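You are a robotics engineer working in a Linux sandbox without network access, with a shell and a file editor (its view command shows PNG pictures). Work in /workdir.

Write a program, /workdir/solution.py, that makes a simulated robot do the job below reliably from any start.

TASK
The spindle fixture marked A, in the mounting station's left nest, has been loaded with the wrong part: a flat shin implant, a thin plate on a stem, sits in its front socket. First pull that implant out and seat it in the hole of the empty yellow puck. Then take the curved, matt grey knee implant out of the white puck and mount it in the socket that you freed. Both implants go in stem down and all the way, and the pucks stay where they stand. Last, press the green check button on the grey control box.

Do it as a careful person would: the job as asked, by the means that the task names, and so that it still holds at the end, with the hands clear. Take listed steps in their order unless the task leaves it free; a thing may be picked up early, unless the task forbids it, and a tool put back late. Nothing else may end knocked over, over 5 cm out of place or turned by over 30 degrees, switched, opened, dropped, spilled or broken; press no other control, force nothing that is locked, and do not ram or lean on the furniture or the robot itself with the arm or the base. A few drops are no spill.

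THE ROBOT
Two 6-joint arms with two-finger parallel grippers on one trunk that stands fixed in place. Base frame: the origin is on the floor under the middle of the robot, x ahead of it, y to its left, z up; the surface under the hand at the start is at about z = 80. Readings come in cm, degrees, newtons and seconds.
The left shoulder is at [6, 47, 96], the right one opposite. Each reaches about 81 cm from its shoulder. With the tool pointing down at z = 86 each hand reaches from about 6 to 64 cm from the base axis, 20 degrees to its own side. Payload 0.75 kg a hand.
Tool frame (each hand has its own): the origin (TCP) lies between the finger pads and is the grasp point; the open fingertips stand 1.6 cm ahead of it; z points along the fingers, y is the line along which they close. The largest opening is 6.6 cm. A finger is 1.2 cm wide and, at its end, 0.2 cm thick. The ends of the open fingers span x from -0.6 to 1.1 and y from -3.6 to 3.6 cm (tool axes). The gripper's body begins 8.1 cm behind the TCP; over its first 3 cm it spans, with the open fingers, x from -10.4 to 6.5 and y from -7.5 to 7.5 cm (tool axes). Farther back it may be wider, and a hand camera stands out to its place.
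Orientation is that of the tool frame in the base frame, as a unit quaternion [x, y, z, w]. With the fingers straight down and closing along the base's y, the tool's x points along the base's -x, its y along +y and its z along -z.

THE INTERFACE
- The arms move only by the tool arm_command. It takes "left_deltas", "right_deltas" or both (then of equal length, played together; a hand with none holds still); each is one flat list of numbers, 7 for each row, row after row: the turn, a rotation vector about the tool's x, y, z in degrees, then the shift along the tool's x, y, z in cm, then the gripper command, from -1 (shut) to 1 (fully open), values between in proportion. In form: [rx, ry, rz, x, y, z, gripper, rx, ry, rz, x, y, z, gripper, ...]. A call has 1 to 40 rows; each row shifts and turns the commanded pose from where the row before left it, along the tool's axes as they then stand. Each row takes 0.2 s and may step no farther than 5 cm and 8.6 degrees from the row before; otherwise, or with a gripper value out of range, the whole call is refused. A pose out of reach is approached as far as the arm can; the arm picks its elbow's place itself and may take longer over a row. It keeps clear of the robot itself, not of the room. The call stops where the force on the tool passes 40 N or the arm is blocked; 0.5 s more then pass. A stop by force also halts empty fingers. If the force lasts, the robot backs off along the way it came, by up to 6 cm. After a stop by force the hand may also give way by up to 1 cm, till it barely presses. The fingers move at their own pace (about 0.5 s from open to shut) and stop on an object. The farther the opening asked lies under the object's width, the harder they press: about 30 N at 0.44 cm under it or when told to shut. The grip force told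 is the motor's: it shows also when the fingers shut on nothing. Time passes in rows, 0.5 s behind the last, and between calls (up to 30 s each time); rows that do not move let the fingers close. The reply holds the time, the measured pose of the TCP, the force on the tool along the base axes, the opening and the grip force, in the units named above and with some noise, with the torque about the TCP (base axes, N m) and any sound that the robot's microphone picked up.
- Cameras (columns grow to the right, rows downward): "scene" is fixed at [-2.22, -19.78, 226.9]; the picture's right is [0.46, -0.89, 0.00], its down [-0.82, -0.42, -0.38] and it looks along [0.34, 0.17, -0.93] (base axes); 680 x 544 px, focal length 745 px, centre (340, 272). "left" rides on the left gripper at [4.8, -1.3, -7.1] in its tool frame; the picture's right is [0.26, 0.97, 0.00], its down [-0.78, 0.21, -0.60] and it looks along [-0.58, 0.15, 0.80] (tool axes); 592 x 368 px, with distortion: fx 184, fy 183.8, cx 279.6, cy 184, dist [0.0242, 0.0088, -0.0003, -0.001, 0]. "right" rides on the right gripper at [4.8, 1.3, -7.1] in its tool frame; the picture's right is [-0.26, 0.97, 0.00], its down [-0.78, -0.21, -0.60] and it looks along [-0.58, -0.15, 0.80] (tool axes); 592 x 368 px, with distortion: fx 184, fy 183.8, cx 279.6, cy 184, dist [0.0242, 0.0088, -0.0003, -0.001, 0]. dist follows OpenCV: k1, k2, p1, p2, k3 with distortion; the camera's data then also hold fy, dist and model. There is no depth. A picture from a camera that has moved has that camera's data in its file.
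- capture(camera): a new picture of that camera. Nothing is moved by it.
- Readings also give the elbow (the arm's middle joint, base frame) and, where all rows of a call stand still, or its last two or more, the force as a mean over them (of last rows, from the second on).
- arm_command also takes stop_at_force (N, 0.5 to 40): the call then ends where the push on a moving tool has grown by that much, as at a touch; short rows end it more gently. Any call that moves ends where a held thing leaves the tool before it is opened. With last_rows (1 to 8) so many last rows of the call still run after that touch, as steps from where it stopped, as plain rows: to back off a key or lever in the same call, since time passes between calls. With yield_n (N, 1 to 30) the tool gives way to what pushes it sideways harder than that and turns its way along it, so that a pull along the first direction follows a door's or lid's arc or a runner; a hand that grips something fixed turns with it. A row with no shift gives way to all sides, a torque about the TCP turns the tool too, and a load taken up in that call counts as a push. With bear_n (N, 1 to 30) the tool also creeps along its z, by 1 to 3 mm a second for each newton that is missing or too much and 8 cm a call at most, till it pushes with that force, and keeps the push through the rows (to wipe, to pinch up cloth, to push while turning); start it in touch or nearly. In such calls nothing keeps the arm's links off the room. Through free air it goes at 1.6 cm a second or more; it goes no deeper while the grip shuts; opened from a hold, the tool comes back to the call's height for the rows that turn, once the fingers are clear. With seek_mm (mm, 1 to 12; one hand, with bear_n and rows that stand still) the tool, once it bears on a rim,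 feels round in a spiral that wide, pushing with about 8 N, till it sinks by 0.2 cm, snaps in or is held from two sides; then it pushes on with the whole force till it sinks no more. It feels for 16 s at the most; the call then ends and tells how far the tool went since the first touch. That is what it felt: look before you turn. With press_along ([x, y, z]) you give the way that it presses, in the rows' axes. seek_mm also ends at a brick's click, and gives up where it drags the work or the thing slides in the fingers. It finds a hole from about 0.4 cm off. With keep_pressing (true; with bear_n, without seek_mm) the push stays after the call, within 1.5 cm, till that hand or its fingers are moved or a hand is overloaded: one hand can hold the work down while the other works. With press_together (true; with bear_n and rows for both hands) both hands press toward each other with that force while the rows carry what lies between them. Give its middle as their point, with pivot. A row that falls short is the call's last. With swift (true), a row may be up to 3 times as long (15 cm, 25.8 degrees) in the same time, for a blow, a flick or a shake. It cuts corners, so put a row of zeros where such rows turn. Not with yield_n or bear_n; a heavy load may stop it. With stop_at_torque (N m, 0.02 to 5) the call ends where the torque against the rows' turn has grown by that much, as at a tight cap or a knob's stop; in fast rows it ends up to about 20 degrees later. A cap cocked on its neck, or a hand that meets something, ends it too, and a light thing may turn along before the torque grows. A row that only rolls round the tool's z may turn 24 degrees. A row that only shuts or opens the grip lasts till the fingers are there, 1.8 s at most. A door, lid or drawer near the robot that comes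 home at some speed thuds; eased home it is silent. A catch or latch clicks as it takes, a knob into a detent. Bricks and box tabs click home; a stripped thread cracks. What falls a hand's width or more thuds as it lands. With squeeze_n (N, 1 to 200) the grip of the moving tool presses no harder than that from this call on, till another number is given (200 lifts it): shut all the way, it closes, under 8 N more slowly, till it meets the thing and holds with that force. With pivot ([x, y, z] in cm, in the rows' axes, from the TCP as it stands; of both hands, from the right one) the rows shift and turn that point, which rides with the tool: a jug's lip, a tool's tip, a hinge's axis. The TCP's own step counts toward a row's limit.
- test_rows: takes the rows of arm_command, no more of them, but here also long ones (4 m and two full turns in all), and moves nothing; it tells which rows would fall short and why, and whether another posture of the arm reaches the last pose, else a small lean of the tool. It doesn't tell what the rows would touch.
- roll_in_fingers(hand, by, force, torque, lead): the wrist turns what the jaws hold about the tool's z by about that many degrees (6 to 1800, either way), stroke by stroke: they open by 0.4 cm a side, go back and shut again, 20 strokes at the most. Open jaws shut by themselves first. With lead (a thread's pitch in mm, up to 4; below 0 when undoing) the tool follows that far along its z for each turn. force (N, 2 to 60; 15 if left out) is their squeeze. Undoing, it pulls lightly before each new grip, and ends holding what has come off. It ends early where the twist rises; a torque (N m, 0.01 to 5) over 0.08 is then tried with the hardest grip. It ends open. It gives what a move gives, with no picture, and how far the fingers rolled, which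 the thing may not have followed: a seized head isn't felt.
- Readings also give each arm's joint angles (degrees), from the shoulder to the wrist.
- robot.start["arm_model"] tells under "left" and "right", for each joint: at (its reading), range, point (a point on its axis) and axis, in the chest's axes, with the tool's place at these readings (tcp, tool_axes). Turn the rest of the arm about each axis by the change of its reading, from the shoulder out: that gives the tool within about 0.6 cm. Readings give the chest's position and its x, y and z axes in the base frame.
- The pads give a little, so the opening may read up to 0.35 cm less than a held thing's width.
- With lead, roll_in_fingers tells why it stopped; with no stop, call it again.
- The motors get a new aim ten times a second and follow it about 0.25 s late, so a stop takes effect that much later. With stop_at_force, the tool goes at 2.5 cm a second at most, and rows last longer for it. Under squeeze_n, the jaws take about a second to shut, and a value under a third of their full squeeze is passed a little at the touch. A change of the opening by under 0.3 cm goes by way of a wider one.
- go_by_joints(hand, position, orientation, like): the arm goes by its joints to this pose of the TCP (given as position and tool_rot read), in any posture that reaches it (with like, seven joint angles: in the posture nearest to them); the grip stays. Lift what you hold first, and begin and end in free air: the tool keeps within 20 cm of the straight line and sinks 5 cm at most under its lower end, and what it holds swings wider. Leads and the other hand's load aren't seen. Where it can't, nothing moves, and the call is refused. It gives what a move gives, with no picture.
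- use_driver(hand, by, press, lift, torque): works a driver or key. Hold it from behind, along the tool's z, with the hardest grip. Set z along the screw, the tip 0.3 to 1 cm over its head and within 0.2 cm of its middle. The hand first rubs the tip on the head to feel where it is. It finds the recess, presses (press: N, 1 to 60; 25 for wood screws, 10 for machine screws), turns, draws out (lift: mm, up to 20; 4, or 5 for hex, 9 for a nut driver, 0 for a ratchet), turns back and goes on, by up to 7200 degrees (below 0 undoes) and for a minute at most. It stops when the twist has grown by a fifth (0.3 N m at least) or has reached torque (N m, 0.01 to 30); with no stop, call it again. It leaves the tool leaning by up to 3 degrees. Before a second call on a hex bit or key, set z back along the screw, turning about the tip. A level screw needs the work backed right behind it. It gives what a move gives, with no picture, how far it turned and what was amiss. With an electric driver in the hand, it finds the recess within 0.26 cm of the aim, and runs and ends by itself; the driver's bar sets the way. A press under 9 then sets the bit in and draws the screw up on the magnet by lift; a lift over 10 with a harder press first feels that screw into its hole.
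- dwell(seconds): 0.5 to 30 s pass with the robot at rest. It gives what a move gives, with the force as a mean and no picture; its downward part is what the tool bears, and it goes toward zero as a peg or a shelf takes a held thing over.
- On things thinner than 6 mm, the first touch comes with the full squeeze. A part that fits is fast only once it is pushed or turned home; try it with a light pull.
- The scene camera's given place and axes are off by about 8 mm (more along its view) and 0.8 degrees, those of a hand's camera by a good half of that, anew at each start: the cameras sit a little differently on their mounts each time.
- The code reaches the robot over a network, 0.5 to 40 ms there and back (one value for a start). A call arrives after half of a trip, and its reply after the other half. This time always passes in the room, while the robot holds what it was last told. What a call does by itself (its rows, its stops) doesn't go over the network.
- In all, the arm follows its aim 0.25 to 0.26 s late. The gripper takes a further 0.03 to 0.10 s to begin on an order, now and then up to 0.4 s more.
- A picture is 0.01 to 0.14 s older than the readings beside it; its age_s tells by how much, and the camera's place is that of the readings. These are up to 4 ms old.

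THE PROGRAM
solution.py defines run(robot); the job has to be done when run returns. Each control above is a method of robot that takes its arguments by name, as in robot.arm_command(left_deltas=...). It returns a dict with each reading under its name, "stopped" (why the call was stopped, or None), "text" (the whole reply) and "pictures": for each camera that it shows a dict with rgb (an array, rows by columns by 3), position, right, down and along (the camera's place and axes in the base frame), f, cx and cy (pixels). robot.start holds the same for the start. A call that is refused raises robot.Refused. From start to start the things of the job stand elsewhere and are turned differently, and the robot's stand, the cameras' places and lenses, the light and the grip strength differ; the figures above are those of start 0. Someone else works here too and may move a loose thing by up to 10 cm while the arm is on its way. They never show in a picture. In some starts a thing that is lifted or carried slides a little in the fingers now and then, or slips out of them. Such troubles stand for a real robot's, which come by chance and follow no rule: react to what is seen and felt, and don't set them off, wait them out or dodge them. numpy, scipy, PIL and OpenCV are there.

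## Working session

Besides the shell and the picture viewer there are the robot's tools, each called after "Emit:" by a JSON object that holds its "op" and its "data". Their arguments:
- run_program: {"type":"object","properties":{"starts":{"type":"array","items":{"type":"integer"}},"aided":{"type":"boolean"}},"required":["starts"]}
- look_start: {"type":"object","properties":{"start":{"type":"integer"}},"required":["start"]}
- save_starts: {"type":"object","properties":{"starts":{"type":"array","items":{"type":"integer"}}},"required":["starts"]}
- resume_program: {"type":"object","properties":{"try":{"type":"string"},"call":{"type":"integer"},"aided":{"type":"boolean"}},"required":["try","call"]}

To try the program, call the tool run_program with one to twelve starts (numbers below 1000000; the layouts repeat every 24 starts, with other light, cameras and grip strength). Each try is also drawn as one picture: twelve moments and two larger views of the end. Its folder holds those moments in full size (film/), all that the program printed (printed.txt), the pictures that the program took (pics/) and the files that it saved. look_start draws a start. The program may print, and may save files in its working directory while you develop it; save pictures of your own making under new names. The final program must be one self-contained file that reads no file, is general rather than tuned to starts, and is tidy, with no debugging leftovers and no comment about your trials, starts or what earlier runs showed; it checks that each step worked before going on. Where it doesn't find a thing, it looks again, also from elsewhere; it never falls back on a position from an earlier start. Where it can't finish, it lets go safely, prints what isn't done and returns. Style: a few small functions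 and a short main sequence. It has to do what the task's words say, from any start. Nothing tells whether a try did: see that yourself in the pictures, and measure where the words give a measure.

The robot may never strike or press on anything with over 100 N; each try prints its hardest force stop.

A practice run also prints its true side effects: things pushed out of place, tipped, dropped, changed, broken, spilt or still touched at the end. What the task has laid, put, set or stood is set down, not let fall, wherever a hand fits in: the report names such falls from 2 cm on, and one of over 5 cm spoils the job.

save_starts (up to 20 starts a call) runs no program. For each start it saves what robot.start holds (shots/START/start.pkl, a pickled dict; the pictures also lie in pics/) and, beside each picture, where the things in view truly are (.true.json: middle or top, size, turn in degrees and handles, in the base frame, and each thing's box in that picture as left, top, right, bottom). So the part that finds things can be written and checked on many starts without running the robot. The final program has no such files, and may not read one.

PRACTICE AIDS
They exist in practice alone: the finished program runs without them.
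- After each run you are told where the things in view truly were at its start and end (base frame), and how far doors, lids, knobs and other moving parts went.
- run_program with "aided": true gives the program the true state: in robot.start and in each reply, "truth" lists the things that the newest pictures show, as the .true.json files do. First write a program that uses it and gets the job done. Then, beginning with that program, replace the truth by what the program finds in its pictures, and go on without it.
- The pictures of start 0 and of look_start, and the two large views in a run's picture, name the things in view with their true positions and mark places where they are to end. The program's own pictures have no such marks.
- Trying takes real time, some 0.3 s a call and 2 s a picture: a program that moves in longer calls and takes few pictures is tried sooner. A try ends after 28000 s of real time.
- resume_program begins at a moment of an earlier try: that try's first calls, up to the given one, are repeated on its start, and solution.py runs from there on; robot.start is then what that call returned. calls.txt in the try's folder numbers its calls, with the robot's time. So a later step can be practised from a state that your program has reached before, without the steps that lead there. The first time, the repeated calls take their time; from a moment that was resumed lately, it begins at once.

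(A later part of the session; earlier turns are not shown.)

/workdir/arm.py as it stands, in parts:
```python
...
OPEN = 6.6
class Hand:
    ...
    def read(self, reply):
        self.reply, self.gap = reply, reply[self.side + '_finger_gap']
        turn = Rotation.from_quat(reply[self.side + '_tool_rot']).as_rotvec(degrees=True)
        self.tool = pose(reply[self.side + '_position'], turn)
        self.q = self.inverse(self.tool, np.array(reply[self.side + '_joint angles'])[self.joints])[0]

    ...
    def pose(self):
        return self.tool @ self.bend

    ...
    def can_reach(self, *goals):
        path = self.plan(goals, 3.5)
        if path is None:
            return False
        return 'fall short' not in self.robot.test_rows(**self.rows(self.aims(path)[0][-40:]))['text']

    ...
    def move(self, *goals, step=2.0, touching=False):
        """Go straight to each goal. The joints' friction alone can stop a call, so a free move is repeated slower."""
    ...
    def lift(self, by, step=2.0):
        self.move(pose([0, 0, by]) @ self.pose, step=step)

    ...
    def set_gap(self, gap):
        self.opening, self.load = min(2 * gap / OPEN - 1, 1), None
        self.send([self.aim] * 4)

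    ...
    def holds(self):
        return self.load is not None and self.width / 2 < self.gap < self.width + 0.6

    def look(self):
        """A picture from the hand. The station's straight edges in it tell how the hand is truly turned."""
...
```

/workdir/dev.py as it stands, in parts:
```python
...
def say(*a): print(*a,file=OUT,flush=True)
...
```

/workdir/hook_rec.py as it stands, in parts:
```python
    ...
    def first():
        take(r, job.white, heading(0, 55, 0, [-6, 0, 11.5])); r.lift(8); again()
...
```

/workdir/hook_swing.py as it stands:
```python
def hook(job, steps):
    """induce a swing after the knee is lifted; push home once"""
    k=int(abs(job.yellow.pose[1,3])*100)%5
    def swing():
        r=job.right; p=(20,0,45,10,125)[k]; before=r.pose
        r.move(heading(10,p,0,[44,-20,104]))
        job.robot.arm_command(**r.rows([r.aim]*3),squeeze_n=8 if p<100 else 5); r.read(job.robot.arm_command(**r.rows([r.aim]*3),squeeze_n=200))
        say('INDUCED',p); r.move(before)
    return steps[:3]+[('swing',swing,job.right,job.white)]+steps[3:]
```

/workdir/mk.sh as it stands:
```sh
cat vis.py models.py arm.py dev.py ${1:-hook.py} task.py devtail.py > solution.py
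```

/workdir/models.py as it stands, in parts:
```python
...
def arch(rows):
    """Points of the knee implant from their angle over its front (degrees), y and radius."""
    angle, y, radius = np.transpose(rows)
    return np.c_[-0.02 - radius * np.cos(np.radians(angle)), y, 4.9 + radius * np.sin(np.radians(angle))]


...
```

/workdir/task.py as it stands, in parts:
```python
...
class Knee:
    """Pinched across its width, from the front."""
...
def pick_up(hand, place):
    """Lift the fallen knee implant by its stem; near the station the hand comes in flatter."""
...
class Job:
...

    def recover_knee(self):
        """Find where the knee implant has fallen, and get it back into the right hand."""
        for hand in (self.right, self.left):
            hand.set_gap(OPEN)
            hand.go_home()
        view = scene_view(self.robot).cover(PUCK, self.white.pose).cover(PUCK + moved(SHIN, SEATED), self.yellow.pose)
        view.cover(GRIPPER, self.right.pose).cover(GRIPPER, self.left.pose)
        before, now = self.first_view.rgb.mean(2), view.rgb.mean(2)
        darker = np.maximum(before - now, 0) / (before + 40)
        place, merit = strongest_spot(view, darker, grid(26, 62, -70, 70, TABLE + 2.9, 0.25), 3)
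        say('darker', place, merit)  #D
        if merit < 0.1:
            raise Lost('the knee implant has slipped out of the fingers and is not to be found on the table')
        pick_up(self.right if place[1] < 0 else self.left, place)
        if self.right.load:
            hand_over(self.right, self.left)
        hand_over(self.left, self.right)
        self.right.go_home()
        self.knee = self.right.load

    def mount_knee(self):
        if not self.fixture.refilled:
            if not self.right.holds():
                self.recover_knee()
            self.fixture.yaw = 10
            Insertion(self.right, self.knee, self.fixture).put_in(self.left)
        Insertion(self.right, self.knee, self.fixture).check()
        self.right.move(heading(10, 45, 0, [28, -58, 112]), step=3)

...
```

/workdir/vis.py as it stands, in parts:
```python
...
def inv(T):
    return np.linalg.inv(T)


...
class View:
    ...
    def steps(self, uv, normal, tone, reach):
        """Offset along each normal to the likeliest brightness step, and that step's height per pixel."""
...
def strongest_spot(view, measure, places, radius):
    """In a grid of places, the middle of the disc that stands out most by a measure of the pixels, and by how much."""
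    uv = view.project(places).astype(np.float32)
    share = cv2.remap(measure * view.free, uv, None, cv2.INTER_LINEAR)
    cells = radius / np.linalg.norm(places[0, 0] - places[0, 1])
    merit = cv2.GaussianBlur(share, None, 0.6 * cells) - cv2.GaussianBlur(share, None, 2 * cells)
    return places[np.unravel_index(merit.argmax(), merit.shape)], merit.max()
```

```bash
cd /workdir && python - <<'E'
s=open('task.py').read()
def rep(a,b,n=1):
    global s
    assert s.count(a)==n,(a,s.count(a))
    s=s.replace(a,b)
rep('''    def recover_knee(self):
        """Find where the knee implant has fallen, and get it back into the right hand."""
''','''    def fallen_place(self):
        """Where the knee implant has fallen: there the table looks darker than it did at first."""
''')
rep('''        pick_up(self.right if place[1] < 0 else self.left, place)
        if self.right.load:
''','''        return place

    def recover_knee(self):
        """Get the fallen knee implant back into the right hand, pinched by its arch."""
        if not self.right.holds():
            place = self.fallen_place()
            pick_up(self.right if place[1] < 0 else self.left, place)
        if self.right.holds():
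''')
rep('''            if not self.right.holds():
                self.recover_knee()''','''            if not self.right.holds() or self.right.width == Knee.stem_width:
                self.recover_knee()''')
open('task.py','w').write(s)
E
cat > hook_drop.py <<'E'
def hook(job, steps):
    """let the knee go, low over the table, after it is taken; the job then goes on"""
    rng=np.random.default_rng(int(abs(job.yellow.pose[1,3])*1000)); r=job.right
    def drop():
        for _ in range(80):
            p=np.array([rng.uniform(40,48),rng.uniform(-30,5),80.6]); az=np.degrees(np.arctan2(p[1]+47,p[0]-6))
            g=pose(p,[0,0,az+rng.uniform(-35,25)])@pose([0,0,0.3],[rng.uniform(-35,35),rng.uniform(10,40),0])@inv(r.held)
            if min(np.linalg.norm((h.pose[:2,3]-g[:2,3]+k*g[:2,2])) for h in (job.white,job.yellow) for k in (0,6,12,18,24))>11 and r.can_reach(pose([0,0,12])@g,g): break
        r.move(pose([0,0,12])@g,step=3); r.look(); r.move(pose([0,0,2])@g); r.set_gap(OPEN); r.lift(max(1,100-r.pose[2,3])); say('RELEASED')
    return steps[:3]+[('drop',drop,r,job.white)]+steps[3:]
E
sh mk.sh hook_swing.py; python -c "import solution"
```

```text
(no output)
```

Emit:
{"op": "run_program", "data": {"starts": [72,20,4,31,42], "aided": true}}

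```text
start 72: the program ran to its end; ended at 465 s after 270 calls; force stops 0; side effects: none; picture: runs/054_start72/film.png
truly, at the start (base frame, cm): flat shin implant middle [69.4, -19.0, 105.6], turned -90.0 degrees; yellow puck socket top [42.9, -35.6, 82.0], turned 23.0 degrees; matt knee implant middle [44.0, -11.0, 85.9], turned -90.0 degrees; fixture A socket 1 top [69.5, -19.0, 103.0], turned -90.0 degrees; check button middle [61.7, 35.0, 86.8], slid to -0.0 (shut 0.0, open 0.5); carrier puck middle [42.9, -35.6, 82.3], turned 23.0 degrees; emergency stop button middle [62.7, 52.8, 88.7], slid to 0.0 (shut 0.0, open 0.9); nest selector switch middle [62.0, 46.5, 87.1], turned to -40.0 degrees (shut -40.0, open 40.0); turn button middle [61.7, 40.5, 86.8], slid to -0.0 (shut 0.0, open 0.5)
truly, at the end (base frame, cm): flat shin implant middle [43.0, -35.6, 84.6], turned -112.0 degrees; matt knee implant middle [69.5, -19.0, 106.9], turned -75.0 degrees; check button middle [61.7, 35.0, 86.8], slid to -0.0 (shut 0.0, open 0.5); carrier puck middle [43.1, -35.8, 82.3], turned 24.0 degrees; emergency stop button middle [62.7, 52.8, 88.7], slid to 0.0 (shut 0.0, open 0.9); nest selector switch middle [62.0, 46.5, 87.1], turned to -40.0 degrees (shut -40.0, open 40.0); turn button middle [61.7, 40.5, 86.8], slid to -0.0 (shut 0.0, open 0.5)
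truly, parts that move: check button slides from 0 (shut) to 5 (open) mm: -0 at the start, -0 to 5 on the way, -0 at the end; emergency stop button slides from 0 (shut) to 9 (open) mm: 0 at the start, 0 to 0 on the way, 0 at the end; nest selector switch turns from -40 (shut) to 40 (open) degrees: -40 at the start, -40 to -40 on the way, -40 at the end; turn button slides from 0 (shut) to 5 (open) mm: -0 at the start, -0 to -0 on the way, -0 at the end; left turning nest turns from 0 (shut) to 360 (open) degrees: -0 at the start, -0.1 to -0 on the way, -0.1 at the end; right turning nest turns from 0 (shut) to 360 (open) degrees: 0 at the start, 0 to 0 on the way, 0 at the end; hold-down plate slides from 0 (shut) to 80 (open) mm: -0 at the start, -0 to -0 on the way, -0 at the end; middle table drawer slides from 0 (shut) to 380 (open) mm: 0 at the start, 0 to 0 on the way, 0 at the end

start 20: the program ran to its end; ended at 262 s after 158 calls; force stops 0; side effects: none; picture: runs/054_start20/film.png
truly, at the start (base frame, cm): flat shin implant middle [69.4, -19.0, 105.6], turned -90.0 degrees; yellow puck socket top [44.0, -23.4, 82.0], turned 166.0 degrees; matt knee implant middle [44.0, -11.0, 85.9], turned -90.0 degrees; check button middle [61.7, 35.0, 86.8], slid to -0.0 (shut 0.0, open 0.5); emergency stop button middle [62.7, 52.8, 88.7], slid to 0.0 (shut 0.0, open 0.9); nest selector switch middle [62.0, 46.5, 87.1], turned to -40.0 degrees (shut -40.0, open 40.0); turn button middle [61.7, 40.5, 86.8], slid to -0.0 (shut 0.0, open 0.5); carrier puck middle [44.0, -23.4, 82.3], turned 166.0 degrees
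truly, at the end (base frame, cm): flat shin implant middle [44.4, -22.9, 84.6], turned -100.0 degrees; yellow puck socket top [44.5, -23.1, 82.0], turned 166.0 degrees; matt knee implant middle [69.4, -19.0, 106.9], turned -77.0 degrees; check button middle [61.7, 35.0, 86.8], slid to -0.0 (shut 0.0, open 0.5); emergency stop button middle [62.7, 52.8, 88.7], slid to 0.0 (shut 0.0, open 0.9); nest selector switch middle [62.0, 46.5, 87.1], turned to -40.0 degrees (shut -40.0, open 40.0); turn button middle [61.7, 40.5, 86.8], slid to -0.0 (shut 0.0, open 0.5)
truly, parts that move: check button slides from 0 (shut) to 5 (open) mm: -0 at the start, -0 to 5 on the way, -0 at the end; emergency stop button slides from 0 (shut) to 9 (open) mm: 0 at the start, 0 to 0 on the way, 0 at the end; nest selector switch turns from -40 (shut) to 40 (open) degrees: -40 at the start, -40 to -40 on the way, -40 at the end; turn button slides from 0 (shut) to 5 (open) mm: -0 at the start, -0 to -0 on the way, -0 at the end; left turning nest turns from 0 (shut) to 360 (open) degrees: -0 at the start, -0 to -0 on the way, -0 at the end; right turning nest turns from 0 (shut) to 360 (open) degrees: 0 at the start, 0 to 0 on the way, 0 at the end; hold-down plate slides from 0 (shut) to 80 (open) mm: -0 at the start, -0 to -0 on the way, -0 at the end; middle table drawer slides from 0 (shut) to 380 (open) mm: 0 at the start, 0 to 0 on the way, 0 at the end

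start 4: the program ran to its end; ended at 254 s after 175 calls; force stops 0; side effects: none; picture: runs/054_start4/film.png
truly, at the start (base frame, cm): flat shin implant middle [69.4, -19.0, 105.6], turned -90.0 degrees; yellow puck socket top [34.4, -26.9, 82.0], turned 111.0 degrees; matt knee implant middle [44.0, -11.0, 85.9], turned -90.0 degrees; check button middle [61.7, 35.0, 86.8], slid to -0.0 (shut 0.0, open 0.5); carrier puck middle [34.4, -26.9, 82.3], turned 111.0 degrees; emergency stop button middle [62.7, 52.8, 88.7], slid to 0.0 (shut 0.0, open 0.9); nest selector switch middle [62.0, 46.5, 87.1], turned to -40.0 degrees (shut -40.0, open 40.0); turn button middle [61.7, 40.5, 86.8], slid to -0.0 (shut 0.0, open 0.5)
truly, at the end (base frame, cm): flat shin implant middle [34.5, -26.9, 84.6], turned -116.0 degrees; yellow puck socket top [34.7, -26.9, 82.0], turned 111.0 degrees; matt knee implant middle [69.4, -19.0, 106.9], turned -76.0 degrees; check button middle [61.7, 35.0, 86.8], slid to -0.0 (shut 0.0, open 0.5); emergency stop button middle [62.7, 52.8, 88.7], slid to 0.0 (shut 0.0, open 0.9); nest selector switch middle [62.0, 46.5, 87.1], turned to -40.0 degrees (shut -40.0, open 40.0); turn button middle [61.7, 40.5, 86.8], slid to -0.0 (shut 0.0, open 0.5); carrier puck middle [34.7, -26.9, 82.3], turned 111.0 degrees
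truly, parts that move: check button slides from 0 (shut) to 5 (open) mm: -0 at the start, -0 to 5 on the way, -0 at the end; emergency stop button slides from 0 (shut) to 9 (open) mm: 0 at the start, 0 to 0 on the way, 0 at the end; nest selector switch turns from -40 (shut) to 40 (open) degrees: -40 at the start, -40 to -40 on the way, -40 at the end; turn button slides from 0 (shut) to 5 (open) mm: -0 at the start, -0 to -0 on the way, -0 at the end; left turning nest turns from 0 (shut) to 360 (open) degrees: -0 at the start, -0 to -0 on the way, -0 at the end; right turning nest turns from 0 (shut) to 360 (open) degrees: 0 at the start, 0 to 0 on the way, 0 at the end; middle table drawer slides from 0 (shut) to 380 (open) mm: 0 at the start, 0 to 0 on the way, 0 at the end; hold-down plate slides from 0 (shut) to 80 (open) mm: -0 at the start, -0 to -0 on the way, -0 at the end

start 31: the program ran to its end; ended at 155 s after 104 calls; force stops 0; side effects: none; picture: runs/054_start31/film.png
truly, at the start (base frame, cm): flat shin implant middle [69.4, -19.0, 105.6], turned -90.0 degrees; yellow puck socket top [34.9, -28.9, 82.0], turned 142.0 degrees; matt knee implant middle [44.0, -11.0, 85.9], turned -90.0 degrees; check button middle [61.7, 35.0, 86.8], slid to -0.0 (shut 0.0, open 0.5); carrier puck middle [34.9, -28.9, 82.3], turned 142.0 degrees; emergency stop button middle [62.7, 52.8, 88.7], slid to 0.0 (shut 0.0, open 0.9); nest selector switch middle [62.0, 46.5, 87.1], turned to -40.0 degrees (shut -40.0, open 40.0); turn button middle [61.7, 40.5, 86.8], slid to -0.0 (shut 0.0, open 0.5)
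truly, at the end (base frame, cm): flat shin implant middle [34.9, -29.0, 84.6], turned -135.0 degrees; matt knee implant middle [46.4, -49.9, 83.9], turned -119.0 degrees; fixture A socket 1 top [69.5, -19.0, 103.0], turned -90.0 degrees; check button middle [61.7, 35.0, 86.8], slid to -0.0 (shut 0.0, open 0.5); carrier puck middle [34.9, -29.2, 82.3], turned 142.0 degrees; catch tray middle [60.5, -52.0, 80.7], turned -90.0 degrees; middle table drawer middle [47.0, -24.3, 66.5], slid to 0.0 (shut 0.0, open 38.0); catch tray middle [60.5, -20.0, 80.7], turned -90.0 degrees; carrier puck middle [44.0, -11.0, 82.3], turned -90.0 degrees; right turning nest middle [75.0, -51.0, 95.9], turned to 0.0 degrees (shut 0.0, open 360.0)
truly, parts that move: check button slides from 0 (shut) to 5 (open) mm: -0 at the start, -0 to -0 on the way, -0 at the end; emergency stop button slides from 0 (shut) to 9 (open) mm: 0 at the start, 0 to 0 on the way, 0 at the end; nest selector switch turns from -40 (shut) to 40 (open) degrees: -40 at the start, -40 to -40 on the way, -40 at the end; turn button slides from 0 (shut) to 5 (open) mm: -0 at the start, -0 to -0 on the way, -0 at the end; left turning nest turns from 0 (shut) to 360 (open) degrees: -0 at the start, -0 to -0 on the way, 0 at the end; right turning nest turns from 0 (shut) to 360 (open) degrees: 0 at the start, 0 to 0 on the way, 0 at the end; middle table drawer slides from 0 (shut) to 380 (open) mm: 0 at the start, 0 to 0 on the way, 0 at the end; hold-down plate slides from 0 (shut) to 80 (open) mm: -0 at the start, -0 to -0 on the way, -0 at the end
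Stopped: a place is out of the right hand's reach. Not done: swing; mount the knee implant in the fixture; press the check button

start 42: the program ran to its end; ended at 274 s after 168 calls; force stops 0; side effects: none; picture: runs/054_start42/film.png
truly, at the start (base frame, cm): flat shin implant middle [69.4, -14.0, 105.6], turned -90.0 degrees; yellow puck socket top [37.0, -26.7, 82.0], turned 56.0 degrees; matt knee implant middle [44.0, -6.0, 85.9], turned -90.0 degrees; fixture A socket 1 top [69.5, -14.0, 103.0], turned -90.0 degrees; check button middle [61.7, 40.0, 86.8], slid to -0.0 (shut 0.0, open 0.5); carrier puck middle [37.0, -26.7, 82.3], turned 56.0 degrees; turn button middle [61.7, 45.5, 86.8], slid to -0.0 (shut 0.0, open 0.5); nest selector switch middle [62.0, 51.5, 87.1], turned to -40.0 degrees (shut -40.0, open 40.0); emergency stop button middle [62.7, 57.8, 88.7], slid to 0.0 (shut 0.0, open 0.9)
truly, at the end (base frame, cm): flat shin implant middle [37.0, -26.6, 84.6], turned -118.0 degrees; matt knee implant middle [69.4, -13.9, 106.9], turned -79.0 degrees; check button middle [61.7, 40.0, 86.8], slid to -0.0 (shut 0.0, open 0.5); turn button middle [61.7, 45.5, 86.8], slid to -0.0 (shut 0.0, open 0.5); nest selector switch middle [62.0, 51.5, 87.1], turned to -40.0 degrees (shut -40.0, open 40.0); carrier puck middle [37.1, -26.8, 82.3], turned 55.0 degrees; emergency stop button middle [62.7, 57.8, 88.7], slid to 0.0 (shut 0.0, open 0.9)
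truly, parts that move: check button slides from 0 (shut) to 5 (open) mm: -0 at the start, -0 to 5 on the way, -0 at the end; turn button slides from 0 (shut) to 5 (open) mm: -0 at the start, -0 to -0 on the way, -0 at the end; nest selector switch turns from -40 (shut) to 40 (open) degrees: -40 at the start, -40 to -40 on the way, -40 at the end; emergency stop button slides from 0 (shut) to 9 (open) mm: 0 at the start, 0 to 0 on the way, 0 at the end; left turning nest turns from 0 (shut) to 360 (open) degrees: -0 at the start, -0 to -0 on the way, -0 at the end; right turning nest turns from 0 (shut) to 360 (open) degrees: 0 at the start, 0 to 0 on the way, 0 at the end; hold-down plate slides from 0 (shut) to 80 (open) mm: -0 at the start, -0 to -0 on the way, -0 at the end; middle table drawer slides from 0 (shut) to 380 (open) mm: 0 at the start, 0 to 0 on the way, 0 at the end
```

```bash
cd /workdir && tail -12 runs/054_start31/dev.txt | cut -c1-170; for s in 72 20 4 42; do echo == $s; grep -E "INDUCED|REGRIP|HAND OVER|loose|taken|LOST|UNF|!!|SLID|darker" runs/054_start$s/dev.txt | grep -v click | awk '/ loose /{printf "%s ", $NF; next} /^taken/{for(i=1;i<=NF;i++) if($i=="gap") print "gap",$(i+1); next} {print}' | sed 's/  */ /g' | cut -c1-170 | head -24; done; sh mk.sh hook_drop.py; python -c "import solution"
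```

```text
approach 0 # 72 t 94.2 [ 42.6 -10.6  87.2] [-0.01 -0.03  0.1  -0.15  0.12  0.  ] F [ -6 -10   5] gap 6.61 q [ 64  34 107 -99  61 134]
lift # 75 t 98.3 [ 42.7 -10.4  88.3] [ 0.04  0.17 -0.44 -0.11  0.63  0.45] F [  4   9 -14] gap 5.62 q [ 64  33 107 -98  60 132]
lift # 77 t 100.2 [ 42.7 -10.6  90.4] [ 0.07  0.   -0.34 -0.31  0.49  0.05] F [  5   7 -12] gap 5.62 q [ 64  30 107 -96  60 128]
lift # 79 t 101.9 [ 42.7 -10.7  92. ] [ 0.06 -0.11 -0.18  0.11  0.18 -0.23] F [  5   6 -13] gap 5.62 q [ 64  28 107 -95  60 126]
LOST a place is out of the right hand's reach
spot white puck [ 43.24 -10.75  83.99] 0.81
LOST a place is out of the right hand's reach
spot white puck [ 43.06 -10.67  84.41] 0.81
LOST a place is out of the right hand's reach
spot white puck [ 43.25 -10.69  84.32] 0.79
LOST a place is out of the right hand's reach
UNFINISHED a place is out of the right hand's reach
== 72
INDUCED 20
REGRIP 48.24238030207715
0.76 0.7 0.74 0.75 0.78 0.81 gap 1.17
0.78 0.83 0.8 0.77 0.81 0.73 0.75 0.76 gap 5.62
REGRIP 41.9507160097025
0.68 0.78 0.73 0.74 0.76 0.76 0.81 gap 1.13
0.81 0.82 0.77 0.77 0.74 0.75 gap 5.67
REGRIP 17.916587017140778
0.65 0.75 0.75 0.76 0.77 0.79 gap 1.14
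0.62 0.84 0.82 0.79 0.77 0.76 gap 5.68
== 20
INDUCED 10
REGRIP 68.16564817383545
0.83 0.8 0.83 0.8 0.8 gap 1.13
0.83 0.84 0.82 0.8 0.76 0.78 gap 5.64
== 4
INDUCED 10
REGRIP 64.12737278321933
0.76 0.83 0.82 0.83 0.81 0.82 gap 1.13
0.77 0.78 0.76 0.73 0.71 gap 5.69
== 42
SLID shin implant [ 0.21 -0.13 0.02] [ 0.2 -0.2 9.2] 0.63
INDUCED 0
REGRIP 58.8459490838001
0.78 0.83 0.77 0.77 0.76 0.8 0.81 0.86 gap 1.12
0.79 0.79 0.76 0.78 0.69 0.74 gap 5.67
```

Emit:
{"op": "run_program", "data": {"starts": [1,3,6,10,12,17], "aided": true}}

```text
start 1: the program ran to its end; ended at 310 s after 165 calls; force stops 0; side effects: none; picture: runs/055_start1/film.png
truly, at the start (base frame, cm): flat shin implant middle [69.4, -19.0, 105.6], turned -90.0 degrees; yellow puck socket top [40.5, -28.4, 82.0], turned -93.0 degrees; matt knee implant middle [44.0, -11.0, 85.9], turned -90.0 degrees; fixture A socket 1 top [69.5, -19.0, 103.0], turned -90.0 degrees; check button middle [61.7, 35.0, 86.8], slid to -0.0 (shut 0.0, open 0.5); carrier puck middle [40.5, -28.4, 82.3], turned -93.0 degrees; emergency stop button middle [62.7, 52.8, 88.7], slid to 0.0 (shut 0.0, open 0.9); nest selector switch middle [62.0, 46.5, 87.1], turned to -40.0 degrees (shut -40.0, open 40.0); turn button middle [61.7, 40.5, 86.8], slid to -0.0 (shut 0.0, open 0.5)
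truly, at the end (base frame, cm): flat shin implant middle [40.2, -28.5, 84.6], turned -116.0 degrees; matt knee implant middle [69.4, -19.0, 106.9], turned -76.0 degrees; check button middle [61.7, 35.0, 86.8], slid to -0.0 (shut 0.0, open 0.5); emergency stop button middle [62.7, 52.8, 88.7], slid to 0.0 (shut 0.0, open 0.9); nest selector switch middle [62.0, 46.5, 87.1], turned to -40.0 degrees (shut -40.0, open 40.0); turn button middle [61.7, 40.5, 86.8], slid to -0.0 (shut 0.0, open 0.5)
truly, parts that move: check button slides from 0 (shut) to 5 (open) mm: -0 at the start, -0 to 5 on the way, -0 at the end; emergency stop button slides from 0 (shut) to 9 (open) mm: 0 at the start, 0 to 0 on the way, 0 at the end; nest selector switch turns from -40 (shut) to 40 (open) degrees: -40 at the start, -40 to -40 on the way, -40 at the end; turn button slides from 0 (shut) to 5 (open) mm: -0 at the start, -0 to -0 on the way, -0 at the end; left turning nest turns from 0 (shut) to 360 (open) degrees: -0 at the start, -0.1 to -0 on the way, -0 at the end; right turning nest turns from 0 (shut) to 360 (open) degrees: 0 at the start, 0 to 0 on the way, 0 at the end; hold-down plate slides from 0 (shut) to 80 (open) mm: -0 at the start, -0 to -0 on the way, -0 at the end; middle table drawer slides from 0 (shut) to 380 (open) mm: 0 at the start, 0 to 0 on the way, 0 at the end

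start 3: the program ran to its end; ended at 300 s after 160 calls; force stops 0; side effects: none; picture: runs/055_start3/film.png
truly, at the start (base frame, cm): flat shin implant middle [69.4, -19.0, 105.6], turned -90.0 degrees; yellow puck socket top [39.2, -26.3, 82.0], turned 52.0 degrees; matt knee implant middle [44.0, -11.0, 85.9], turned -90.0 degrees; check button middle [61.7, 35.0, 86.8], slid to -0.0 (shut 0.0, open 0.5); carrier puck middle [39.2, -26.3, 82.3], turned 52.0 degrees; emergency stop button middle [62.7, 52.8, 88.7], slid to 0.0 (shut 0.0, open 0.9); nest selector switch middle [62.0, 46.5, 87.1], turned to -40.0 degrees (shut -40.0, open 40.0); turn button middle [61.7, 40.5, 86.8], slid to -0.0 (shut 0.0, open 0.5)
truly, at the end (base frame, cm): flat shin implant middle [39.2, -26.4, 84.6], turned -117.0 degrees; yellow puck socket top [39.3, -26.6, 82.0], turned 52.0 degrees; matt knee implant middle [69.4, -19.1, 106.9], turned -76.0 degrees; check button middle [61.7, 35.0, 86.8], slid to -0.0 (shut 0.0, open 0.5); emergency stop button middle [62.7, 52.8, 88.7], slid to 0.0 (shut 0.0, open 0.9); nest selector switch middle [62.0, 46.5, 87.1], turned to -40.0 degrees (shut -40.0, open 40.0); turn button middle [61.7, 40.5, 86.8], slid to -0.0 (shut 0.0, open 0.5)
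truly, parts that move: check button slides from 0 (shut) to 5 (open) mm: -0 at the start, -0 to 5 on the way, -0 at the end; emergency stop button slides from 0 (shut) to 9 (open) mm: 0 at the start, 0 to 0 on the way, 0 at the end; nest selector switch turns from -40 (shut) to 40 (open) degrees: -40 at the start, -40 to -40 on the way, -40 at the end; turn button slides from 0 (shut) to 5 (open) mm: -0 at the start, -0 to -0 on the way, -0 at the end; left turning nest turns from 0 (shut) to 360 (open) degrees: -0 at the start, -0 to -0 on the way, -0 at the end; right turning nest turns from 0 (shut) to 360 (open) degrees: 0 at the start, 0 to 0 on the way, 0 at the end; middle table drawer slides from 0 (shut) to 380 (open) mm: 0 at the start, 0 to 0 on the way, 0 at the end; hold-down plate slides from 0 (shut) to 80 (open) mm: -0 at the start, -0 to -0 on the way, -0 at the end

start 6: the program ran to its end; ended at 310 s after 171 calls; force stops 0; side effects: none; picture: runs/055_start6/film.png
truly, at the start (base frame, cm): flat shin implant middle [69.4, -19.0, 105.6], turned -90.0 degrees; yellow puck socket top [46.7, -26.2, 82.0], turned -59.0 degrees; matt knee implant middle [44.0, -11.0, 85.9], turned -90.0 degrees; check button middle [61.7, 35.0, 86.8], slid to -0.0 (shut 0.0, open 0.5); emergency stop button middle [62.7, 52.8, 88.7], slid to 0.0 (shut 0.0, open 0.9); nest selector switch middle [62.0, 46.5, 87.1], turned to -40.0 degrees (shut -40.0, open 40.0); turn button middle [61.7, 40.5, 86.8], slid to -0.0 (shut 0.0, open 0.5); carrier puck middle [46.7, -26.2, 82.3], turned -59.0 degrees
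truly, at the end (base frame, cm): flat shin implant middle [46.4, -26.6, 84.6], turned -94.0 degrees; yellow puck socket top [46.6, -26.6, 82.0], turned -59.0 degrees; matt knee implant middle [69.4, -19.0, 106.9], turned -76.0 degrees; check button middle [61.7, 35.0, 86.8], slid to -0.0 (shut 0.0, open 0.5); emergency stop button middle [62.7, 52.8, 88.7], slid to 0.0 (shut 0.0, open 0.9); nest selector switch middle [62.0, 46.5, 87.1], turned to -40.0 degrees (shut -40.0, open 40.0); turn button middle [61.7, 40.5, 86.8], slid to -0.0 (shut 0.0, open 0.5)
truly, parts that move: check button slides from 0 (shut) to 5 (open) mm: -0 at the start, -0 to 5 on the way, -0 at the end; emergency stop button slides from 0 (shut) to 9 (open) mm: 0 at the start, 0 to 0 on the way, 0 at the end; nest selector switch turns from -40 (shut) to 40 (open) degrees: -40 at the start, -40 to -40 on the way, -40 at the end; turn button slides from 0 (shut) to 5 (open) mm: -0 at the start, -0 to -0 on the way, -0 at the end; left turning nest turns from 0 (shut) to 360 (open) degrees: -0 at the start, -0 to -0 on the way, -0 at the end; right turning nest turns from 0 (shut) to 360 (open) degrees: 0 at the start, 0 to 0 on the way, 0 at the end; middle table drawer slides from 0 (shut) to 380 (open) mm: 0 at the start, 0 to 0 on the way, 0 at the end; hold-down plate slides from 0 (shut) to 80 (open) mm: -0 at the start, -0 to -0 on the way, -0 at the end

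start 10: the program ran to its end; ended at 191 s after 110 calls; force stops 0; side effects: none; picture: runs/055_start10/film.png
truly, at the start (base frame, cm): flat shin implant middle [69.4, -19.0, 105.6], turned -90.0 degrees; yellow puck socket top [45.6, -37.8, 82.0], turned -171.0 degrees; matt knee implant middle [44.0, -11.0, 85.9], turned -90.0 degrees; fixture A socket 1 top [69.5, -19.0, 103.0], turned -90.0 degrees; check button middle [61.7, 35.0, 86.8], slid to -0.0 (shut 0.0, open 0.5); carrier puck middle [45.6, -37.8, 82.3], turned -171.0 degrees; emergency stop button middle [62.7, 52.8, 88.7], slid to 0.0 (shut 0.0, open 0.9); nest selector switch middle [62.0, 46.5, 87.1], turned to -40.0 degrees (shut -40.0, open 40.0); turn button middle [61.7, 40.5, 86.8], slid to -0.0 (shut 0.0, open 0.5)
truly, at the end (base frame, cm): flat shin implant middle [45.7, -37.8, 84.6], turned -121.0 degrees; matt knee implant middle [50.1, 16.8, 83.8], turned -31.0 degrees; fixture A socket 1 top [69.5, -19.0, 103.0], turned -90.0 degrees; check button middle [61.7, 35.0, 86.8], slid to -0.0 (shut 0.0, open 0.5); carrier puck middle [44.0, -11.0, 82.3], turned -90.0 degrees; socket tray middle [66.5, 14.0, 81.7], turned -90.0 degrees
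truly, parts that move: check button slides from 0 (shut) to 5 (open) mm: -0 at the start, -0 to -0 on the way, -0 at the end; emergency stop button slides from 0 (shut) to 9 (open) mm: 0 at the start, 0 to 0 on the way, 0 at the end; nest selector switch turns from -40 (shut) to 40 (open) degrees: -40 at the start, -40 to -40 on the way, -40 at the end; turn button slides from 0 (shut) to 5 (open) mm: -0 at the start, -0 to -0 on the way, -0 at the end; left turning nest turns from 0 (shut) to 360 (open) degrees: -0 at the start, -0 to -0 on the way, -0 at the end; right turning nest turns from 0 (shut) to 360 (open) degrees: 0 at the start, 0 to 0 on the way, 0 at the end; hold-down plate slides from 0 (shut) to 80 (open) mm: -0 at the start, -0 to -0 on the way, -0 at the end; middle table drawer slides from 0 (shut) to 380 (open) mm: 0 at the start, 0 to 0 on the way, 0 at the end
Stopped: a place is out of the right hand's reach. Not done: mount the knee implant in the fixture; press the check button

start 12: the program ran to its end; ended at 213 s after 118 calls; force stops 0; side effects: none; picture: runs/055_start12/film.png
truly, at the start (base frame, cm): flat shin implant middle [69.3, -24.0, 105.6], turned -90.0 degrees; yellow puck socket top [42.0, -43.6, 82.0], turned 172.0 degrees; matt knee implant middle [44.0, -16.0, 85.9], turned -90.0 degrees; fixture A socket 1 top [69.5, -24.0, 103.0], turned -90.0 degrees; check button middle [61.7, 30.0, 86.8], slid to -0.0 (shut 0.0, open 0.5); emergency stop button middle [62.7, 47.8, 88.7], slid to 0.0 (shut 0.0, open 0.9); nest selector switch middle [62.0, 41.5, 87.1], turned to -40.0 degrees (shut -40.0, open 40.0); turn button middle [61.7, 35.5, 86.8], slid to -0.0 (shut 0.0, open 0.5)
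truly, at the end (base frame, cm): flat shin implant middle [42.2, -44.0, 84.6], turned -119.0 degrees; yellow puck socket top [42.3, -44.1, 82.0], turned 172.0 degrees; matt knee implant middle [37.5, 11.8, 83.8], turned -5.0 degrees; fixture A socket 1 top [69.5, -24.0, 103.0], turned -90.0 degrees; check button middle [61.7, 30.0, 86.8], slid to -0.0 (shut 0.0, open 0.5); left table drawer middle [47.0, 17.2, 66.5], slid to 0.0 (shut 0.0, open 38.0); carrier puck middle [44.0, -16.0, 82.3], turned -90.0 degrees; socket tray middle [66.5, 9.0, 81.7], turned -90.0 degrees; turn button middle [61.7, 35.5, 86.8], slid to -0.0 (shut 0.0, open 0.5); nest selector switch middle [62.0, 41.5, 87.1], turned to -40.0 degrees (shut -40.0, open 40.0); reset button middle [67.7, 41.5, 86.8], slid to -0.0 (shut 0.0, open 0.5); emergency stop button middle [62.7, 47.8, 88.7], slid to 0.0 (shut 0.0, open 0.9)
truly, parts that move: check button slides from 0 (shut) to 5 (open) mm: -0 at the start, -0 to -0 on the way, -0 at the end; emergency stop button slides from 0 (shut) to 9 (open) mm: 0 at the start, 0 to 0 on the way, 0 at the end; nest selector switch turns from -40 (shut) to 40 (open) degrees: -40 at the start, -40 to -40 on the way, -40 at the end; turn button slides from 0 (shut) to 5 (open) mm: -0 at the start, -0 to -0 on the way, -0 at the end; left turning nest turns from 0 (shut) to 360 (open) degrees: -0 at the start, -0 to -0 on the way, -0 at the end; right turning nest turns from 0 (shut) to 360 (open) degrees: 0 at the start, 0 to 0 on the way, 0 at the end; middle table drawer slides from 0 (shut) to 380 (open) mm: 0 at the start, 0 to 0 on the way, 0 at the end; hold-down plate slides from 0 (shut) to 80 (open) mm: -0 at the start, -0 to -0 on the way, -0 at the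 end
Stopped: a place is out of the right hand's reach. Not done: mount the knee implant in the fixture; press the check button

start 17: the program ran to its end; ended at 1717 s after 901 calls; force stops 0; side effects: none; picture: runs/055_start17/film.png
truly, at the start (base frame, cm): flat shin implant middle [69.4, -19.0, 105.6], turned -90.0 degrees; yellow puck socket top [44.3, -35.7, 82.0], turned -154.0 degrees; matt knee implant middle [44.0, -11.0, 85.9], turned -90.0 degrees; fixture A socket 1 top [69.5, -19.0, 103.0], turned -90.0 degrees; check button middle [61.7, 35.0, 86.8], slid to -0.0 (shut 0.0, open 0.5); carrier puck middle [44.3, -35.7, 82.3], turned -154.0 degrees; emergency stop button middle [62.7, 52.8, 88.7], slid to 0.0 (shut 0.0, open 0.9); nest selector switch middle [62.0, 46.5, 87.1], turned to -40.0 degrees (shut -40.0, open 40.0); turn button middle [61.7, 40.5, 86.8], slid to -0.0 (shut 0.0, open 0.5)
truly, at the end (base frame, cm): flat shin implant middle [44.4, -35.8, 84.6], turned -118.0 degrees; yellow puck socket top [44.5, -35.9, 82.0], turned -154.0 degrees; matt knee implant middle [38.6, -50.0, 83.8], turned 99.0 degrees; fixture A socket 1 top [69.5, -19.0, 103.0], turned -90.0 degrees; check button middle [61.7, 35.0, 86.8], slid to -0.0 (shut 0.0, open 0.5); carrier puck middle [44.5, -35.9, 82.3], turned -154.0 degrees; catch tray middle [60.5, -52.0, 80.7], turned -90.0 degrees; right turning nest middle [75.0, -51.0, 95.9], turned to 0.0 degrees (shut 0.0, open 360.0); middle table drawer middle [47.0, -24.3, 66.5], slid to 0.0 (shut 0.0, open 38.0); catch tray middle [60.5, -20.0, 80.7], turned -90.0 degrees; carrier puck middle [44.0, -11.1, 82.3], turned -90.0 degrees
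truly, parts that move: check button slides from 0 (shut) to 5 (open) mm: -0 at the start, -0 to -0 on the way, -0 at the end; emergency stop button slides from 0 (shut) to 9 (open) mm: 0 at the start, 0 to 0 on the way, 0 at the end; nest selector switch turns from -40 (shut) to 40 (open) degrees: -40 at the start, -40 to -40 on the way, -40 at the end; turn button slides from 0 (shut) to 5 (open) mm: -0 at the start, -0 to -0 on the way, -0 at the end; left turning nest turns from 0 (shut) to 360 (open) degrees: -0 at the start, -0 to -0 on the way, -0 at the end; right turning nest turns from 0 (shut) to 360 (open) degrees: 0 at the start, 0 to 0 on the way, 0 at the end; hold-down plate slides from 0 (shut) to 80 (open) mm: -0 at the start, -0 to -0 on the way, -0 at the end; middle table drawer slides from 0 (shut) to 380 (open) mm: 0 at the start, 0 to 0 on the way, 0 at the end
Stopped: the knee implant does not go into the fixture. Not done: mount the knee implant in the fixture; press the check button
```

```bash
cd /workdir && for s in 1 3 6 10 12 17; do echo == $s; awk '/RELEASED/{p=1} p' runs/055_start$s/dev.txt | grep -E "REGRIP|HAND OVER|loose|taken|LOST|UNF|!!|SLID|darker|FALLEN|MEASURE" | grep -v click | awk '/ loose /{printf "%s ", $NF; next} /^taken/{for(i=1;i<=NF;i++) if($i=="gap") print "gap",$(i+1); next} {print}' | sed 's/  */ /g' | cut -c1-150 | head -$([ $s = 17 ] && echo 22 || echo 14); done; grep "MEASURE knee" runs/055_start17/dev.txt | sed 's/  */ /g' | tail -n +4 | head -6
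```

```text
== 1
darker [46.75 10.75 82.9 ] 0.285515
FALLEN [46.52 10.74 83.74] 148.0
0.58 0.59 0.6 0.58 0.57 0.58 gap 1.15
HAND OVER left Knee [-0.27 -0.45 0.85] [ 85. 120. -45.]
0.74 0.7 0.7 0.71 0.72 0.72 0.7 gap 5.63
MEASURE knee implant [-0.26 0.02 -0.07] [ 0.2 -0.4 -0.6] tip [-0.22 0.02 -0.05] 0.8 5.63
== 3
darker [38.75 15. 82.9 ] 0.27955097
FALLEN [38.41 15.48 84.08] 149.0
0.65 0.62 0.63 0.62 0.6 gap 1.14
HAND OVER left Knee [-0.25 0.41 0.88] [107. 103. -78.]
0.73 0.71 0.73 0.72 0.74 0.7 gap 5.63
MEASURE knee implant [-0.01 0.04 0.15] [-1.2 -0.9 -1.9] tip [ 0.08 -0.16 0.19] 0.83 5.63
== 6
darker [35. 15.25 82.9 ] 0.27901232
FALLEN [35.63 15.64 83.99] 148.0
0.65 0.68 0.68 0.67 0.64 0.65 0.64 gap 1.11
HAND OVER left Knee [-0.05 -0.17 0.98] [ 91. 93. -37.]
0.74 0.72 0.72 0.73 0.72 0.72 0.71 0.68 0.67 gap 5.67
MEASURE knee implant [0.15 0.02 0.22] [ 0.3 -0.2 -0.2] tip [0.17 0.04 0.23] 0.88 5.67
== 10
darker [48.25 16.5 82.9 ] 0.23539348
FALLEN [48.56 15.95 83.18] 138.0
0.58 0.57 0.55 0.54 0.55 0.54 gap 1.13
 !! 99 arm_command ['stopped in row 12 (left hand): the held thing left the tool; the commanded pose is now the measured one']
HAND OVER left Knee [-0.37 -0.45 0.81] [ 88. 119. -39.]
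LOST the knee implant has slipped out of the fingers
UNFINISHED a place is out of the right hand's reach
== 12
darker [39.25 11. 82.9 ] 0.31917036
FALLEN [39.14 11.1 84.09] 160.0
0.64 0.63 0.61 0.6 0.6 gap 1.12
HAND OVER left TurnedKnee [-0.15 0.18 0.97] [104. 86. -39.]
gap 6.6
LOST a place is out of the right hand's reach
UNFINISHED a place is out of the right hand's reach
== 17
darker [32.5 15.75 82.9 ] 0.26247397
FALLEN [33.25 17.02 83.94] 161.0
0.66 0.66 0.67 0.64 0.64 gap 1.14
HAND OVER left TurnedKnee [-0.14 -0.24 0.96] [ 89. 108. -48.]
0.71 0.72 0.72 0.69 0.69 0.72 0.69 gap 5.66
MEASURE knee implant [0.07 0.14 0.28] [-1.4 46.5 -2.5] tip [-4.92 0.01 0.58] 0.76 5.63
REGRIP 46.52775884708723
0.88 0.88 0.85 0.86 0.85 0.85 0.78 gap 1.17
0.75 0.8 0.79 0.75 0.76 gap 5.64
MEASURE knee implant [0.27 0.1 0.3 ] [-1.4 57.1 -2.1] tip [-5.71 -0.01 1.21] 0.78 5.63
REGRIP 57.08807154188294
0.9 0.86 0.84 0.82 0.81 gap 1.13
0.73 0.79 0.78 0.74 0.73 gap 5.69
MEASURE knee implant [0.24 0.09 0.23] [-1.3 51.1 -1.9] tip [-5.19 -0.02 0.78] 0.76 5.65
REGRIP 51.07311490278758
0.88 0.88 0.87 0.82 0.8 0.8 gap 1.14
0.73 0.81 0.76 0.72 0.76 gap 5.61
MEASURE knee implant [0.25 0.1 0.32] [-1.4 52.3 -3.2] tip [-5.3 -0.01 0.93] 0.76 5.61
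REGRIP 52.264475749850845
0.88 0.87 0.88 0.84 0.8 gap 1.16
0.75 0.78 0.77 0.74 0.72 gap 5.67
MEASURE knee implant [0.3 0.1 0.22] [-0.6 52.6 -0.7] tip [-5.27 0.05 0.85] 0.78 5.64
MEASURE knee implant [0.25 0.1 0.32] [-1.4 52.3 -3.2] tip [-5.3 -0.01 0.93] 0.76 5.61
MEASURE knee implant [0.3 0.1 0.22] [-0.6 52.6 -0.7] tip [-5.27 0.05 0.85] 0.78 5.64
MEASURE knee implant [0.1 0.11 0.28] [-1.5 50.3 -2.6] tip [-5.25 -0.03 0.78] 0.75 5.63
MEASURE knee implant [0.41 0.11 0.22] [-1.7 50.2 -3.9] tip [-4.94 -0.03 0.72] 0.75 5.7
MEASURE knee implant [0.43 0.01 0.26] [ 0.1 50.3 -1.9] tip [-4.92 0.04 0.76] 0.74 5.67
MEASURE knee implant [ 0.35 -0.09 0.24] [ 0.5 49.1 0.6] tip [-4.89 -0.04 0.67] 0.74 5.7
```

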